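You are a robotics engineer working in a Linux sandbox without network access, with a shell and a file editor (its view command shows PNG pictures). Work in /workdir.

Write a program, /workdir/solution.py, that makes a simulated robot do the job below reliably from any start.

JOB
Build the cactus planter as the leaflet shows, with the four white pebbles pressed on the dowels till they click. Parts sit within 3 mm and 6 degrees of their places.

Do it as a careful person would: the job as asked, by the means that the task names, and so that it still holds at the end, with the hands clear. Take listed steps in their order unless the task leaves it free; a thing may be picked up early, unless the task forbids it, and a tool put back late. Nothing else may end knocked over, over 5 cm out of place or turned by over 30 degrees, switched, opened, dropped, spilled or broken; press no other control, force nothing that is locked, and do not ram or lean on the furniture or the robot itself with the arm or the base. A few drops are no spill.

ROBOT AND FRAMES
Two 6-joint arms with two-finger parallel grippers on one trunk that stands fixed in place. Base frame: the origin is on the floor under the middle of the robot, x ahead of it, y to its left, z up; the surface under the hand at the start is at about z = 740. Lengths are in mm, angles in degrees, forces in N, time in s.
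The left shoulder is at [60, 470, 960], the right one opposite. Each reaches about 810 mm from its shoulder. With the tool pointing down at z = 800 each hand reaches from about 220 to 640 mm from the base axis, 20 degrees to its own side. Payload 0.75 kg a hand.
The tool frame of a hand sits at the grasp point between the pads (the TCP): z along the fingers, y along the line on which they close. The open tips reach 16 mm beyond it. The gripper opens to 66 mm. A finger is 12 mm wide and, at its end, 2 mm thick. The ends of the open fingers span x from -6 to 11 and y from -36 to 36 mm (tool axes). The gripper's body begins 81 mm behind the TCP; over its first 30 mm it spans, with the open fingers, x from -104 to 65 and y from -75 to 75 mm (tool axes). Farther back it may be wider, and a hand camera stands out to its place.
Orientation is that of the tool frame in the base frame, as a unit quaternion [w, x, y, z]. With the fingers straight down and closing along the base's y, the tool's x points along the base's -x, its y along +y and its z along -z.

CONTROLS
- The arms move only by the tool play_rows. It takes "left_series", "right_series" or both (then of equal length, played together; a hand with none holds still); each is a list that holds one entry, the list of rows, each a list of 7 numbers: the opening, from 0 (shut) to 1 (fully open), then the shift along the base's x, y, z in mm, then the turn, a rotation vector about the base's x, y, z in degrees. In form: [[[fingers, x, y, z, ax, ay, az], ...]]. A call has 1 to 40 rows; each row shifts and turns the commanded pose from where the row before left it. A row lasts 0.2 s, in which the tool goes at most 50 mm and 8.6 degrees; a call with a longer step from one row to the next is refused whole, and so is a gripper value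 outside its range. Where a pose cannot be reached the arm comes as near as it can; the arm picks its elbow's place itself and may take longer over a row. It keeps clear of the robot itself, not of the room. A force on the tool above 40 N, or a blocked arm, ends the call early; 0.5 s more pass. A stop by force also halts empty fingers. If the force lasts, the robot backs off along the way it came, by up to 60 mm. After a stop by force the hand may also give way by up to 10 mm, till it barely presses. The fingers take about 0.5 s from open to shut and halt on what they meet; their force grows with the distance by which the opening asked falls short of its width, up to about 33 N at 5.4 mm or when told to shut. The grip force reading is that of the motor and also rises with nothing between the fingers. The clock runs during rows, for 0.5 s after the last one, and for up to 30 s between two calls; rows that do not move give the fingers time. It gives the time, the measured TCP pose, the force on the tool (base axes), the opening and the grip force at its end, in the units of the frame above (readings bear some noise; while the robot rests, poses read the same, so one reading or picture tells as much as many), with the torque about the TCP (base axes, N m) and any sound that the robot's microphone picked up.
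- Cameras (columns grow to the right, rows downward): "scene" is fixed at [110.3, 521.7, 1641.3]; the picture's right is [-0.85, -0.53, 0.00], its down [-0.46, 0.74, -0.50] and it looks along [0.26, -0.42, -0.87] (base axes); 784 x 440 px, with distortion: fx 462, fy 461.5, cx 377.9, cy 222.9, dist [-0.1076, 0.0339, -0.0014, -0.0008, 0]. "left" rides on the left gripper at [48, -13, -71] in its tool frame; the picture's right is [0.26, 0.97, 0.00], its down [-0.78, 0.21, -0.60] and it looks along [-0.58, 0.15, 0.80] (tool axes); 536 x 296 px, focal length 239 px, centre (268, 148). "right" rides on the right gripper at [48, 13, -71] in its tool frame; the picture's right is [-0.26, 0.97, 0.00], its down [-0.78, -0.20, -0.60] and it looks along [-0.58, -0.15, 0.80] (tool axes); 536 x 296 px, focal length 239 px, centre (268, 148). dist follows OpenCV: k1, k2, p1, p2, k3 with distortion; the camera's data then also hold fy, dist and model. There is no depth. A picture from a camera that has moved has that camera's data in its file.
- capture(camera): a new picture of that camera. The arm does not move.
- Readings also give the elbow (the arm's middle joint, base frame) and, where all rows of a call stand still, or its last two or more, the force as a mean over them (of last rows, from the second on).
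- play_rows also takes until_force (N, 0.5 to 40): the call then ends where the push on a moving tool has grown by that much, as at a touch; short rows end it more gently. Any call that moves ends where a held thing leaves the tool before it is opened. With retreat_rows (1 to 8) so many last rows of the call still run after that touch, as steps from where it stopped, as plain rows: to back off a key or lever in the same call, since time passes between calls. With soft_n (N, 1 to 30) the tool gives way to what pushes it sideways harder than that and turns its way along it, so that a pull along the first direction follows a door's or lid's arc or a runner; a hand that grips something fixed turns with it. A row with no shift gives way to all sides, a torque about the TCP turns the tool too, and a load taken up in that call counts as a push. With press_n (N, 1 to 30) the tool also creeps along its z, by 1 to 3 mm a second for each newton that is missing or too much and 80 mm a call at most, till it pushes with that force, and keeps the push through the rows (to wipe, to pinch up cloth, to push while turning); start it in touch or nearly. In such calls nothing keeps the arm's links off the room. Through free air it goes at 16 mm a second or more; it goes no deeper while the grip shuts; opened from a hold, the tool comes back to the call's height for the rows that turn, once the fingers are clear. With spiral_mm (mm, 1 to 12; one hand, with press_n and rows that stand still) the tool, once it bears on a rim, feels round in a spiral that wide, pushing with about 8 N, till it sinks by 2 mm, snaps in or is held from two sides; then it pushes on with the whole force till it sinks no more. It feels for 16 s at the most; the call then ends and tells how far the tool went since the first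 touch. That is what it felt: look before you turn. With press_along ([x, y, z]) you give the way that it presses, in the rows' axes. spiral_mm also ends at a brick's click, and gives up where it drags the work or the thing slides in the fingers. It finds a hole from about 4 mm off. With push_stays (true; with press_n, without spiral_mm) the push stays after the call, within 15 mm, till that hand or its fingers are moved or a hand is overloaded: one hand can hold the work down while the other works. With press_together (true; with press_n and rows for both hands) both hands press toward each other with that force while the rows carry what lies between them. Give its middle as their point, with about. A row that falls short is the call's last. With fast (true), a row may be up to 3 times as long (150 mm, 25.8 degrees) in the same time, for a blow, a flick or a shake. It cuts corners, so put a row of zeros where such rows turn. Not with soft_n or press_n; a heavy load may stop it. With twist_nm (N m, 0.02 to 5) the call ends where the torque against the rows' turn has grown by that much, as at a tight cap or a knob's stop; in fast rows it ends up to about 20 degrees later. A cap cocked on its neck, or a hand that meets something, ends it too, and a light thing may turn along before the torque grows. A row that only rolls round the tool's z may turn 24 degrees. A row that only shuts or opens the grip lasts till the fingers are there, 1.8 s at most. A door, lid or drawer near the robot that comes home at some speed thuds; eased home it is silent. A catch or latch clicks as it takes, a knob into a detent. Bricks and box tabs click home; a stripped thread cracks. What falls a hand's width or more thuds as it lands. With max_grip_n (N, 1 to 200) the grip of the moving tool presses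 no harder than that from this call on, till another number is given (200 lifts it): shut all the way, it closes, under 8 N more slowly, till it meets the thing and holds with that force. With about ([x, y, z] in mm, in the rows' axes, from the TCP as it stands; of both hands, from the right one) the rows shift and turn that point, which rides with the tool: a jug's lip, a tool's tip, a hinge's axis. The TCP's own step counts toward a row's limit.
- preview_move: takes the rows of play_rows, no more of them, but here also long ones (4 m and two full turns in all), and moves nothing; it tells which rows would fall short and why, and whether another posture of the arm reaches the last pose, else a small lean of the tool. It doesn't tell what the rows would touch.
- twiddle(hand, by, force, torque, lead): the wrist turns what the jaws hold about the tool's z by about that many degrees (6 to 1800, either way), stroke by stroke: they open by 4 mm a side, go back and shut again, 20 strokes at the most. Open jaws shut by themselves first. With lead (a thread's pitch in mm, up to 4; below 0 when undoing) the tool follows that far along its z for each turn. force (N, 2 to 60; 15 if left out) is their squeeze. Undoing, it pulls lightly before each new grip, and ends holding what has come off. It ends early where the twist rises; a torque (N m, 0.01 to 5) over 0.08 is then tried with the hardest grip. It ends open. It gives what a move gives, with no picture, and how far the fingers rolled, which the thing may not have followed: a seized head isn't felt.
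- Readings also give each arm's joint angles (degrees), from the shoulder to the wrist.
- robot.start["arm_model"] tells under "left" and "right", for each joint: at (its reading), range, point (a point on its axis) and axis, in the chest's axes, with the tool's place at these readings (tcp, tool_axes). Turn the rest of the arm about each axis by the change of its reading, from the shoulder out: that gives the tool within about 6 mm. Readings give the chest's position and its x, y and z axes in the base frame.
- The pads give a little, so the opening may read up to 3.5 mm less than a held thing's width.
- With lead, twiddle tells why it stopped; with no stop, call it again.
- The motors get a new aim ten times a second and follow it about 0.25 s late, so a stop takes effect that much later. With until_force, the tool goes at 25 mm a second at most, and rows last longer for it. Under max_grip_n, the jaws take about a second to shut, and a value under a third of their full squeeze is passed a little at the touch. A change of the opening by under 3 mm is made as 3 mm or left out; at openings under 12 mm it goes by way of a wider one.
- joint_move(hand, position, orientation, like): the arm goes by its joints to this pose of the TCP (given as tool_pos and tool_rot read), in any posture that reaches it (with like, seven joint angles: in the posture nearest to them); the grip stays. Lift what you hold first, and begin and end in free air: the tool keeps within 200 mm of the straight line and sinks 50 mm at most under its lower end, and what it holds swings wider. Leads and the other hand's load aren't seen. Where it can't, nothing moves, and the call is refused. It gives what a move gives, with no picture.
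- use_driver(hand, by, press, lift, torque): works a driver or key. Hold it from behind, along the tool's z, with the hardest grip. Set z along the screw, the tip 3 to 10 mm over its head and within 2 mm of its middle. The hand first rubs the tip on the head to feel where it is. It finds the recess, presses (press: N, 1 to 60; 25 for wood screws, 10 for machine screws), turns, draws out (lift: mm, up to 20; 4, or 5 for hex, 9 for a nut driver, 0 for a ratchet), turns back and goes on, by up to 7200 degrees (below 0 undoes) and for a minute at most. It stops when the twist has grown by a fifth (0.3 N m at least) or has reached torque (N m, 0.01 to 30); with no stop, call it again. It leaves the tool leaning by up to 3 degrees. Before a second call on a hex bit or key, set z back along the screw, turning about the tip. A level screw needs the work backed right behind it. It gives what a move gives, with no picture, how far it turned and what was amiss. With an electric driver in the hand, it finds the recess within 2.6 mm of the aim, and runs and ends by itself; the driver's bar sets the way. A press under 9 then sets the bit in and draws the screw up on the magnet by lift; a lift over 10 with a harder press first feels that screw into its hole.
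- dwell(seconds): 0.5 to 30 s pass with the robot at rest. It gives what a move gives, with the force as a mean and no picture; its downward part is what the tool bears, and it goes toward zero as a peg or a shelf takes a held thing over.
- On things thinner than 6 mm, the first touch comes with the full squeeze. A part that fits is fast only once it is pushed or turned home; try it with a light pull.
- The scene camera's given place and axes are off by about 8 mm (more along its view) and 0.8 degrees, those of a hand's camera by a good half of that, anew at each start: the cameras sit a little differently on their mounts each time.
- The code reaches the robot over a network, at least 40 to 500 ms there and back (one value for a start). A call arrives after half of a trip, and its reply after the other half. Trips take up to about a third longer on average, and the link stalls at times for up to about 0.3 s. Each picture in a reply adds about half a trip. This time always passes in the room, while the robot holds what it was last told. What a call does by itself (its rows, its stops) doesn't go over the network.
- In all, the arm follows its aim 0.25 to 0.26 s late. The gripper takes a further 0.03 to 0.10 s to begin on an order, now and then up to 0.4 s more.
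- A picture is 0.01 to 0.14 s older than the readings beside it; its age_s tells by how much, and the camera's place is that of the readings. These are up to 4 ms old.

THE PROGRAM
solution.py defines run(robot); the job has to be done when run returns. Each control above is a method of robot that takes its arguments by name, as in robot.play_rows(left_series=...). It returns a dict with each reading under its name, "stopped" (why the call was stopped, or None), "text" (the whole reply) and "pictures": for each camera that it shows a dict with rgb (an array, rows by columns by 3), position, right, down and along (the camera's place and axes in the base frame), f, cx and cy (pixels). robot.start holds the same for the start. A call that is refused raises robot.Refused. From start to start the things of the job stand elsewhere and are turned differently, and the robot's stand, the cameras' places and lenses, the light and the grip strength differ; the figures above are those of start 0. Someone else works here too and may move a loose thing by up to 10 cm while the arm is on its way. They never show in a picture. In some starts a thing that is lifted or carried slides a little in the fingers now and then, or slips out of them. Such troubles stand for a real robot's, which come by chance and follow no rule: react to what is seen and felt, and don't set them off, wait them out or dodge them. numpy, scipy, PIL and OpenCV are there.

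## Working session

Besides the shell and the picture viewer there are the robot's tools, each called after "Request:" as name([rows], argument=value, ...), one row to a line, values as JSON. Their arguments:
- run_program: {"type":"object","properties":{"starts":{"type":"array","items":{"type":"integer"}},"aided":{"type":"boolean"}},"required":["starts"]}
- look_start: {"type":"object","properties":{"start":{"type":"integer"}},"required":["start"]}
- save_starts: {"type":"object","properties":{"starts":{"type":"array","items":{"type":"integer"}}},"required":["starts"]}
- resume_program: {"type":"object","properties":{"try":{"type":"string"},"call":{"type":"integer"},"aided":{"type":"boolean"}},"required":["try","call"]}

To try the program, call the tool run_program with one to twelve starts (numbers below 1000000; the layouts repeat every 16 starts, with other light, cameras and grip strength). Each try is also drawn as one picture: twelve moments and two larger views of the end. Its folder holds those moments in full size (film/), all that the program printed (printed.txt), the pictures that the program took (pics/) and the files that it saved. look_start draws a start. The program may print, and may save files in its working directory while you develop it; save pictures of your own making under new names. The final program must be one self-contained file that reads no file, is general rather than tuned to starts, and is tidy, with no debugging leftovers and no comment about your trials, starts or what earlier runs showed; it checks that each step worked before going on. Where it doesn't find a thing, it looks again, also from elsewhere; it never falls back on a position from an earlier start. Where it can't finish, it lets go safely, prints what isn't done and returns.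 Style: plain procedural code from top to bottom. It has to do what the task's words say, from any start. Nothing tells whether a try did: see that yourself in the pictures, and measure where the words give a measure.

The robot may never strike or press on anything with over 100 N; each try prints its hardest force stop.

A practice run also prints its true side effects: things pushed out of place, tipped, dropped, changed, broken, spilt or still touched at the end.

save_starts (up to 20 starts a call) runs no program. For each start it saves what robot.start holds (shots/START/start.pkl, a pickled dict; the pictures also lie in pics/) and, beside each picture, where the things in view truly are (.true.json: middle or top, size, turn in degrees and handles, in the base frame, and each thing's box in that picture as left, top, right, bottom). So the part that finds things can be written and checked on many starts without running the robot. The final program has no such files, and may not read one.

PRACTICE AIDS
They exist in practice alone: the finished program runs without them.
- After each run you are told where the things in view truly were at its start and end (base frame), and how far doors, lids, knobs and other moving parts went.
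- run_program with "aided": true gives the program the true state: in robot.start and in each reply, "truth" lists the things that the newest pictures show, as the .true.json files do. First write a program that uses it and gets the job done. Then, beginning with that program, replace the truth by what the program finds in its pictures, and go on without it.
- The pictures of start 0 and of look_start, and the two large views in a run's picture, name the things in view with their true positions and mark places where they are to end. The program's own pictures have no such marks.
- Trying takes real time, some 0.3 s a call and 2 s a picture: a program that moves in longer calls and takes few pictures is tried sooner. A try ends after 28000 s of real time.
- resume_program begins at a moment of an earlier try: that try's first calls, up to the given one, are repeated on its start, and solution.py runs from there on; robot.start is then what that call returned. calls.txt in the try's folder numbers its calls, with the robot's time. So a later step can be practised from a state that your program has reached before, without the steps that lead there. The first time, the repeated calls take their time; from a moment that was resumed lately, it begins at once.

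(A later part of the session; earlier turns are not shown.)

```bash
cd /workdir && wc src/* && cat src/p1*.py src/p2*.py src/p3*.py
```

```text
   146    656   5027 src/p1_geometry.py
   128    820   6009 src/p2_shapes.py
   183   1094   8394 src/p3_motion.py
   364   2035  17172 src/p4_vision.py
   305   2052  15566 src/p5_find.py
   374   2773  20275 src/p6_plan.py
   233   1417  11015 src/p7_look.py
   344   2026  16123 src/p8_handle.py
   146    760   6562 src/p9_job.py
  2223  13633 106143 total
"""Builds the cactus planter: slats over the dowels, pebbles, gravel bed, cacti.

The hand cameras first survey the table. These pictures calibrate both arms and show
where the parts lie. Each part is then looked at from nearby, taken, put in its place
and checked. Lengths are in mm, angles in radians, poses are 4 x 4 matrices.
"""
from contextlib import suppress
from copy import copy
from itertools import product
from types import SimpleNamespace

import cv2
import numpy as np
from scipy.optimize import linear_sum_assignment
from scipy.spatial import ConvexHull
from scipy.spatial.transform import Rotation

cv2.setNumThreads(1)

DEG = np.pi / 180
TABLE = 740.0
HANDS = ("left", "right")
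SIDE = {"left": -1, "right": 1}
UP = np.array([0.0, 0.0, 1.0])


def say(*words): #dev
    with open("dev.txt", "a") as f: print(*[np.round(w, 2) if isinstance(w, (float, np.ndarray, list)) else w for w in words], file=f) #dev
class Trouble(Exception):
    """A step did not work out."""


# ---------------------------------------------------------------- poses

def turn(axis, angle):
    """The pose that turns about x, y or z (axis 0, 1 or 2); angle may be an array."""
    angle = np.asarray(angle, float)
    out = np.tile(np.eye(4), angle.shape + (1, 1))
    i, j = (axis + 1) % 3, (axis + 2) % 3
    out[..., i, i] = out[..., j, j] = np.cos(angle)
    out[..., j, i] = np.sin(angle)
    out[..., i, j] = -np.sin(angle)
    return out


def shift(x=0.0, y=0.0, z=0.0):
    out = np.eye(4)
    out[:3, 3] = x, y, z
    return out


def nudge(step):
    """The pose given by a rotation vector and a shift."""
    out = shift(*step[3:])
    out[:3, :3] = cv2.Rodrigues(np.array(step[:3], float))[0]
    return out


def pose_from(axes, place):
    out = shift(*place)
    out[:3, :3] = Rotation.from_matrix(axes).as_matrix()
    return out


def step_of(pose):
    """The inverse of nudge."""
    return np.r_[Rotation.from_matrix(pose[:3, :3]).as_rotvec(), pose[:3, 3]]


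def inverse(pose):
    return np.linalg.inv(pose)


def apply(pose, points):
    return np.asarray(points, float) @ pose[:3, :3].T + pose[:3, 3]


def length(vectors):
    return np.linalg.norm(vectors, axis=-1)


def yaw_of(pose):
    return np.arctan2(pose[1, 0], pose[0, 0])


def lean_of(pose):
    """The angle between the pose's z axis and the vertical."""
    return np.arccos(np.clip(pose[2, 2], -1, 1))


def flat_pose(x, y, z, yaw):
    return shift(x, y, z) @ turn(2, yaw)


# ---------------------------------------------------------------- the arms

ELBOW_AHEAD = 59.55
WRIST_TO_TCP = 199.7
TOOL_DOWN = turn(1, np.pi)
JOINT_LOW = np.array([-170, -100, 17, -150, 12, -168]) * DEG
JOINT_HIGH = np.array([170, 68.5, 160, 150, 120, 168]) * DEG
PAD_X = 3.0
TIP_Z = 16.0
FULL_OPENING = 66.0


def stated_build(hand):
    """An arm's geometry as its readings assume it; mount is the camera's pose in the tool frame."""
    side = SIDE[hand]
    axes = np.array([[-0.2564 * side, 0.9666, 0.0], [-0.7757, -0.2060 * side, -0.5967],
                     [-0.5768, -0.1528 * side, 0.8025]])
    return SimpleNamespace(side=side, shoulder=shift(60, -470 * side, 960), upper=300.0, fore=300.0,
                           offsets=np.zeros(6), mount=pose_from(axes.T, (48.15, 12.85 * side, -71.15)))


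def arm_links(build, joints):
    """The frames after each of the six joints."""
    angles = np.moveaxis(joints + build.offsets, -1, 0)
    links = [build.shoulder @ turn(2, build.side * angles[0])]
    links.append(links[-1] @ turn(1, angles[1]))
    links.append(links[-1] @ shift(ELBOW_AHEAD, 0, build.upper) @ turn(1, angles[2] - np.pi / 2))
    links.append(links[-1] @ shift(build.fore) @ turn(0, build.side * angles[3]))
    links.append(links[-1] @ turn(1, angles[4]))
    links.append(links[-1] @ turn(0, build.side * angles[5]))
    return links


def tool_at(build, joints):
    return arm_links(build, joints)[-1] @ shift(WRIST_TO_TCP) @ turn(1, np.pi / 2)


def joints_for(build, tool):
    """Joint readings for one or many tool poses; a pose out of reach gives a straight arm."""
    tool = inverse(build.shoulder) @ tool
    wrist = tool[..., :3, 3] - WRIST_TO_TCP * tool[..., :3, 2]
    heading = np.arctan2(wrist[..., 1], wrist[..., 0])
    rise = np.arctan2(wrist[..., 2], length(wrist[..., :2]))
    span, upper, fore = length(wrist), np.hypot(ELBOW_AHEAD, build.upper), build.fore
    over = np.arccos(np.clip((upper**2 + span**2 - fore**2) / (2 * upper * span), -1, 1))
    under = np.arccos(np.clip((fore**2 + span**2 - upper**2) / (2 * fore * span), -1, 1))
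    lift = np.arctan2(build.upper, ELBOW_AHEAD) - rise - over
    rest = turn(1, rise - under) @ turn(2, -heading) @ tool @ turn(1, -np.pi / 2)
    return np.stack([build.side * heading, lift, np.pi / 2 + under - rise - lift,
                     build.side * np.arctan2(rest[..., 1, 0], -rest[..., 2, 0]),
                     np.arccos(np.clip(rest[..., 0, 0], -1, 1)),
                     build.side * np.arctan2(rest[..., 0, 1], rest[..., 0, 2])], -1) - build.offsets


# ---------------------------------------------------------------- shapes

PLATE = 17.0
SLAT = 13.0
DOWEL_TOP = 67.0
DOWELS = np.array([[83.0, 38.0], [83.0, -38.0], [-83.0, 38.0], [-83.0, -38.0]])
BED = (140.0, 50.0, 52.0)
HOLE_PITCH = 46.0
STEM = 16.5
PEBBLE = 20.0


def solid(corners, colour, rounding=0.0):
    """A convex piece: its face planes, and points along its edges with the faces that meet there."""
    corners = np.array(corners, float)
    hull = ConvexHull(corners)
    normals = hull.equations[:, :3]
    points, ways, faces = [], [], []
    for i, triangle in enumerate(hull.simplices):
        for k, j in enumerate(hull.neighbors[i]):
            if j > i and normals[i] @ normals[j] < 0.99999:
                start, end = corners[np.delete(triangle, k)]
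                count = int(np.ceil(length(end - start) / 4))
                points += [start + (end - start) * (n + 0.5) / count for n in range(count)]
                ways += [(end - start) / count] * count
                faces += [normals[[i, j]]] * count
    centre = (corners.max(0) + corners.min(0)) / 2
    return SimpleNamespace(colour=colour, corners=corners[hull.vertices], centre=centre, rounding=rounding,
                           radius=length(corners - centre).max(),
                           planes=np.unique(hull.equations.round(5), axis=0),
                           points=np.array(points), ways=np.array(ways), faces=np.array(faces))


def circle(count):
    angles = np.arange(count) * 2 * np.pi / count
    return np.c_[np.cos(angles), np.sin(angles), np.zeros(count)]


def block(size, colour, at=(0, 0, 0), rounding=0.6):
    signs = np.array([[x, y, z] for x in (-1, 1) for y in (-1, 1) for z in (-1, 1)])
    return solid(signs * np.array(size) / 2 + at, colour, rounding)


def turned(profile, colour, at=(0, 0, 0), section=circle(16)):
    """A piece as from a lathe, given by pairs of height and radius."""
    return solid(np.vstack([section * radius + height * UP for height, radius in profile]) + at, colour)


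def hole(x, y, z, radius=4.6):
    """The rim of a hole in a level face."""
    rim = circle(16) * radius
    return SimpleNamespace(colour="hole", corners=rim + [x, y, z], centre=np.array([x, y, z], float),
                           radius=radius, rounding=0.0, planes=None, points=rim + [x, y, z],
                           ways=np.cross(UP, rim) * np.pi / 8, faces=np.tile([UP, -UP], (16, 1, 1)))


def slat_shape(size, colour):
    return [block((size, 22, SLAT), colour, rounding=1.2)] + [
        hole(end * (size / 2 - 12), 0, face * SLAT / 2) for end in (-1, 1) for face in (-1, 1)]


def stone(size, lumps, profile, colour):
    """A lumpy oval piece; lumps are the first and the third harmonic of its girth, in per cent."""
    girth = 1 + np.c_[circle(24)[:, :2], np.tile(circle(8)[:, :2], (3, 1))] @ lumps / 100
    return turned(np.array(profile) * [size[2] / 2, 1], colour, section=circle(24) * girth[:, None] * size / 2)


def pebble_shape():
    profile = [(-1, 0.71), (-0.85, 0.84), (-0.6, 0.94), (-0.2, 1), (0.2, 1), (0.6, 0.95), (0.85, 0.85), (1, 0.74)]
    return [stone((24.7, 22.9, PEBBLE), (0, 0, 0, 3.6), profile, "white"), hole(0, 0, -PEBBLE / 2, 4.4)]


def cactus_shape(size, lumps, colour, flower=None):
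    profile = [(-1, 0.75), (-0.9, 0.85), (-0.7, 0.94), (-0.4, 0.99), (0, 1), (0.4, 0.94), (0.7, 0.79), (0.9, 0.57), (1, 0.34)]
    pieces = [stone(size, lumps, profile, colour),
              turned([(-STEM, 3.4), (1 - STEM, 3.95), (0, 3.95)], "wood", at=-UP * size[2] / 2)]
    if flower:
        pieces.append(turned([(0, 2.6), (4.5, 7)], flower, at=UP * size[2] / 2))
    return pieces


SHAPES = {
    "slat board": [block((260, 240, 8), "blue")],
    "cactus board": [block((230, 210, 8), "blue"), block((200, 30, 18), "rail", at=(0, 74.5, 13))],
    "base": [block((196, 106, PLATE - 2.6), "orange", at=(0, 0, 1.3))] + [
        turned([(PLATE, 4), (DOWEL_TOP - 1.5, 4), (DOWEL_TOP, 3)], "wood", at=(x, y, -PLATE / 2), section=circle(12))
        for x, y in DOWELS],
    "long slat": slat_shape(190, "dark"),
    "short slat": slat_shape(100, "red"),
    "pebble": pebble_shape(),
    "bed": [block(BED, "grey")] + [hole(n * HOLE_PITCH, 0, BED[2] / 2) for n in (-1, 0, 1)],
    "round cactus": cactus_shape((31.8, 28.7, 29.5), (-2.3, -1.4, -1.6, -3.1), "lime", "pink"),
    "tall cactus": cactus_shape((24.9, 20.6, 54), (1.8, 1.8, 2.9, -0.4), "green"),
    "flat cactus": cactus_shape((33.6, 17.6, 40.5), (3.1, 1.2, 2.1, -1.4), "teal", "yellow"),
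}
CORNERS = {kind: np.vstack([piece.corners for piece in pieces]) for kind, pieces in SHAPES.items()}


def finger_shape(side):
    """One finger of the shut gripper, from rows of z and the spans in x and y there."""
    rows = [(15.5, (-1.5, 7.5), (0, 2.6)), (-17, (-11, 15), (2.2, 15.5)), (-36, (-20, 19.5), (5.5, 22.5)),
            (-48, (-24, 27), (6, 28)), (-85, (-20, 20), (5, 25))]
    return [solid([[x, side * y, z] for z, xs, ys in pair for x in xs for y in ys], "black")
            for pair in zip(rows, rows[1:])]


COLOURS = sorted({piece.colour for pieces in SHAPES.values() for piece in pieces})
FINGERS = {side: finger_shape(side) for side in (-1, 1)}


def hit_distances(piece, pose, eye, rays, swell=0.0):
    """How many ray lengths from the eye each ray enters the piece; infinite where it misses."""
    out = np.full(len(rays), np.inf)
    towards = apply(pose, piece.centre) - eye
    along = rays @ towards
    near = towards @ towards - along**2 / (rays**2).sum(1) < (piece.radius + 2 * abs(swell)) ** 2
    if piece.planes is None or not near.any():
        return out
    normals = piece.planes[:, :3] @ pose[:3, :3].T
    gaps = normals @ (eye - pose[:3, 3]) + piece.planes[:, 3] - swell
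    rates = rays[near] @ normals.T + 1e-9
    crossings = -gaps / rates
    enter = np.where(rates < 0, crossings, -np.inf).max(1)
    leave = np.where(rates > 0, crossings, np.inf).min(1)
    out[near] = np.where((enter < leave) & (leave > 0), enter, np.inf)
    return out


# ---------------------------------------------------------------- moving

FRICTION = np.array([0.3, 0.85, 0.45, 0.12, 0.12, 0.3]) * DEG
STICKY = np.array([0, 1, 0, 0, 0, 1])  # joints that are left leaning on their friction after a move
NIMBLE = [1, 3, 4, 5]  # joints that make the fine steps
NOD = np.array([0, 0.5, 0, 0, 0, 0]) * DEG
STIFFNESS = np.array([43, 265, 227, 10, 37, 10]) * 1000.0  # N mm a radian
PARKED = np.array([-18, -14, 107, 0, 87, -18]) * DEG
OVERRUN = 1.4 * DEG  # how far the aim may pass the limits within which poses are planned


def new_arm(hand):
    """joints are as read, aim is what the motors were last told, lead the part of it that overcomes friction."""
    return SimpleNamespace(hand=hand, stated=stated_build(hand), true=stated_build(hand), joints=None, aim=None,
                           lead=np.zeros(6), order=FULL_OPENING, opening=FULL_OPENING, load=0.0, held=None)


def tool_of(arm):
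    return tool_at(arm.true, arm.joints)


def listen(world, reply):
    world.clicks += any(word in str(reply.get("heard")) for word in ("snap", "click"))
    if "heard" in reply: say("HEARD", reply["heard"]) #dev
    return reply


def note(world, reply):
    world.time = reply["time"]
    for hand, arm in world.arms.items():
        axes = Rotation.from_quat(np.roll(reply[hand + "_tool_rot"], -1)).as_matrix()
        arm.joints = joints_for(arm.stated, pose_from(axes, reply[hand + "_tool_pos"]))
        arm.opening = reply[hand + "_gripper_width"]
        arm.load = reply[hand + "_ft_force"][2]
    return listen(world, reply)


def aim_for(joints):
    """The aim at which these joints rest in the middle of their friction, against gravity."""
    sag = np.zeros(np.shape(joints))
    sag[..., 1] = -0.65 - 1.25 * np.sin(joints[..., 1])
    sag[..., 2] = -0.57
    sag[..., 3] = 0.45 * np.sin(joints[..., 3])
    sag[..., 4] = -0.3 * np.sin(joints[..., 1] + joints[..., 2] + joints[..., 4])
    return joints + sag * DEG


def play(world, arm, aims):
    """Sends the motors through these aims, one a row."""
    rows = []
    for aim in np.clip(aims, JOINT_LOW - OVERRUN, JOINT_HIGH + OVERRUN):
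        before, after = tool_at(arm.stated, np.array([arm.aim, aim]))
        move = after[:3, 3] - before[:3, 3]
        spin = step_of(after @ inverse(before))[:3] / DEG
        parts = int(max(length(move) / 49, length(spin) / 8.4)) + 1
        rows += [np.r_[arm.order / FULL_OPENING, move / parts, spin / parts].tolist()] * parts
        arm.aim = aim
    for first in range(0, len(rows), 40):
        reply = note(world, world.robot.play_rows(**{arm.hand + "_series": [rows[first:first + 40]]}))
        stopped = reply["stopped"] or "out of reach" in reply["text"] and "it could not go that far"
        if stopped:
            anchor(world, arm, arm.joints)
        if arm.held and arm.opening < 3:
            stopped = "the held thing left the tool"
        if stopped:
            raise Trouble(f"the {arm.hand} arm stopped: {stopped}")


def anchor(world, arm, joints):
    """Goes to these joints, or else nearer to the parked ones, by an absolute move, after which the aim is known exactly."""
    for share in (0, 0.03, 0.1, 0.3):
        arm.aim, arm.lead = aim_for(np.clip(joints + share * (PARKED - joints), JOINT_LOW, JOINT_HIGH)), np.zeros(6)
        tool = tool_at(arm.stated, arm.aim)
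        with suppress(world.robot.Refused):
            return note(world, world.robot.joint_move(
                hand=arm.hand, position=tool[:3, 3].tolist(),
                orientation=np.roll(Rotation.from_matrix(tool[:3, :3]).as_quat(), 1).tolist(),
                like=np.insert(arm.aim / DEG, 2, 0).tolist()))
    raise Trouble(f"the {arm.hand} arm does not move")


def densely(waypoints, count=12):
    return np.vstack([waypoints[0]] + [np.linspace(a, b, count + 1)[1:] for a, b in zip(waypoints, waypoints[1:])])


def glide(world, arm, waypoints, pace=36.0):
    """Goes through joint waypoints at pace mm a row, pushing each joint through its friction."""
    path = densely([arm.joints, *waypoints])
    tools = tool_at(arm.stated, path)
    shifts = length(np.diff(tools[:, :3, 3], axis=0))
    turns = length(np.diff(tools[:, :3, :3], axis=0).reshape(-1, 9)) / np.sqrt(2)
    effort = np.r_[0, np.cumsum(np.maximum(shifts, turns / DEG * 4.7) / pace + 1e-9)]
    count = int(effort[-1]) + 3
    speeds = np.minimum(2.5, np.minimum(np.arange(count) + 1, count - np.arange(count)))
    marks = np.r_[0, np.cumsum(speeds)] / speeds.sum() * effort[-1]
    stops = np.column_stack([np.interp(marks, effort, angles) for angles in path.T])
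    push = np.tanh(np.diff(stops, axis=0) / speeds[:, None] * speeds.sum() / FRICTION * 3) * FRICTION
    aims = aim_for(stops[1:]) + push
    arm.lead = push[-1] * STICKY
    play(world, arm, [*aims, aims[-1], aim_for(stops[-1]) + arm.lead])


def between(start, end, share):
    """The pose this share of the straight way from start to end."""
    pose = nudge(np.r_[step_of(end @ inverse(start))[:3] * share, 0, 0, 0]) @ start
    pose[:3, 3] = start[:3, 3] + share * (end[:3, 3] - start[:3, 3])
    return pose


def line(arm, start, end):
    """Joint waypoints on the straight way between two tool poses."""
    step = step_of(inverse(start) @ end)
    shares = np.linspace(0, 1, int(max(length(step[3:]) / 12, length(step[:3]) / (4 * DEG))) + 2)[1:]
    tools = np.array([between(start, end, share) for share in shares])
    return np.clip(joints_for(arm.true, tools), JOINT_LOW - DEG, JOINT_HIGH + DEG)


def slide(world, arm, tool, pace=10.0):
    glide(world, arm, line(arm, tool_of(arm), tool), pace)


def twists(frame, origin):
    """How turns about and shifts along a frame's axes move a body, as seen at the origin."""
    axes = frame[:3, :3]
    return np.block([[axes, np.zeros((3, 3))], [np.cross(axes.T, origin - frame[:3, 3]).T, axes]])


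def joint_twists(build, joints, origin):
    return np.column_stack([twists(link, origin)[:, axis] * (1 if axis == 1 else build.side)
                            for link, axis in zip(arm_links(build, joints), (2, 1, 1, 0, 1, 0))])


def miss(arm, tool, point):
    """The turn and the shift, of a point of the tool frame, that are lacking to the wanted tool pose."""
    now = tool_of(arm)
    return np.r_[step_of(tool @ inverse(now))[:3], apply(tool, point) - apply(now, point)]


def fine_step(arm, point, wanted):
    """The change of the nimble joints that turns and shifts a point of the tool frame so; the tool may lean for it."""
    weights = np.array([25, 25, 100, 1, 1, 1])
    moves = joint_twists(arm.true, arm.joints, apply(tool_of(arm), point))[:, NIMBLE]
    step = np.zeros(6)
    step[NIMBLE] = np.linalg.lstsq(moves * weights[:, None], wanted * weights, rcond=None)[0]
    return step


def inch(world, arm, tool, point, rows=1):
    """A fine step, never upward, that brings a point of the tool frame nearer to its place.

    The motors ignore very small changes, so the step begins with a nod that stays within the shoulder's friction."""
    wanted = miss(arm, tool, point) * [0.5, 0.5, 0.6, 0.5, 0.5, 1]
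    wanted[5] = min(wanted[5], 0)
    step = fine_step(arm, point, wanted)
    lead = arm.lead.copy()
    lead[1] = max(lead[1], 0.75 * FRICTION[1])
    if abs(step[5]) > 0.2 * DEG:
        lead[5] = 0.75 * FRICTION[5] * np.sign(step[5])
    aims = arm.aim + lead - arm.lead + np.outer(np.arange(1, rows + 1) / rows, step)
    arm.lead = lead
    play(world, arm, [aims[0] - NOD, *aims, aims[-1]])


def wiggle(world, arm, point, radius):
    """Leads a point of the tool frame round in a level spiral and back, twisting the tool a little."""
    shares = np.arange(1, 25) / 24
    angles = shares * 7 * np.pi
    steps = [fine_step(arm, point, np.r_[0, 0, 0.2 * DEG * np.sin(0.6 * angle), np.cos(angle), np.sin(angle), 0])
             * radius * np.sqrt(share) for share, angle in zip(shares, angles)]
    play(world, arm, [*(arm.aim + steps), arm.aim, arm.aim])


def push(world, arm, point, force):
    """Presses a point of the tool frame straight down, by aiming each joint as far on as that force bends it."""
    bend = -force * joint_twists(arm.true, arm.joints, apply(tool_of(arm), point))[5] / STIFFNESS
    play(world, arm, arm.aim + np.outer([0.25, 0.5, 0.75, 1, 1], bend))


def set_opening(world, arm, opening):
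    arm.order = min(opening, FULL_OPENING)
    play(world, arm, [arm.aim] * 2)
```

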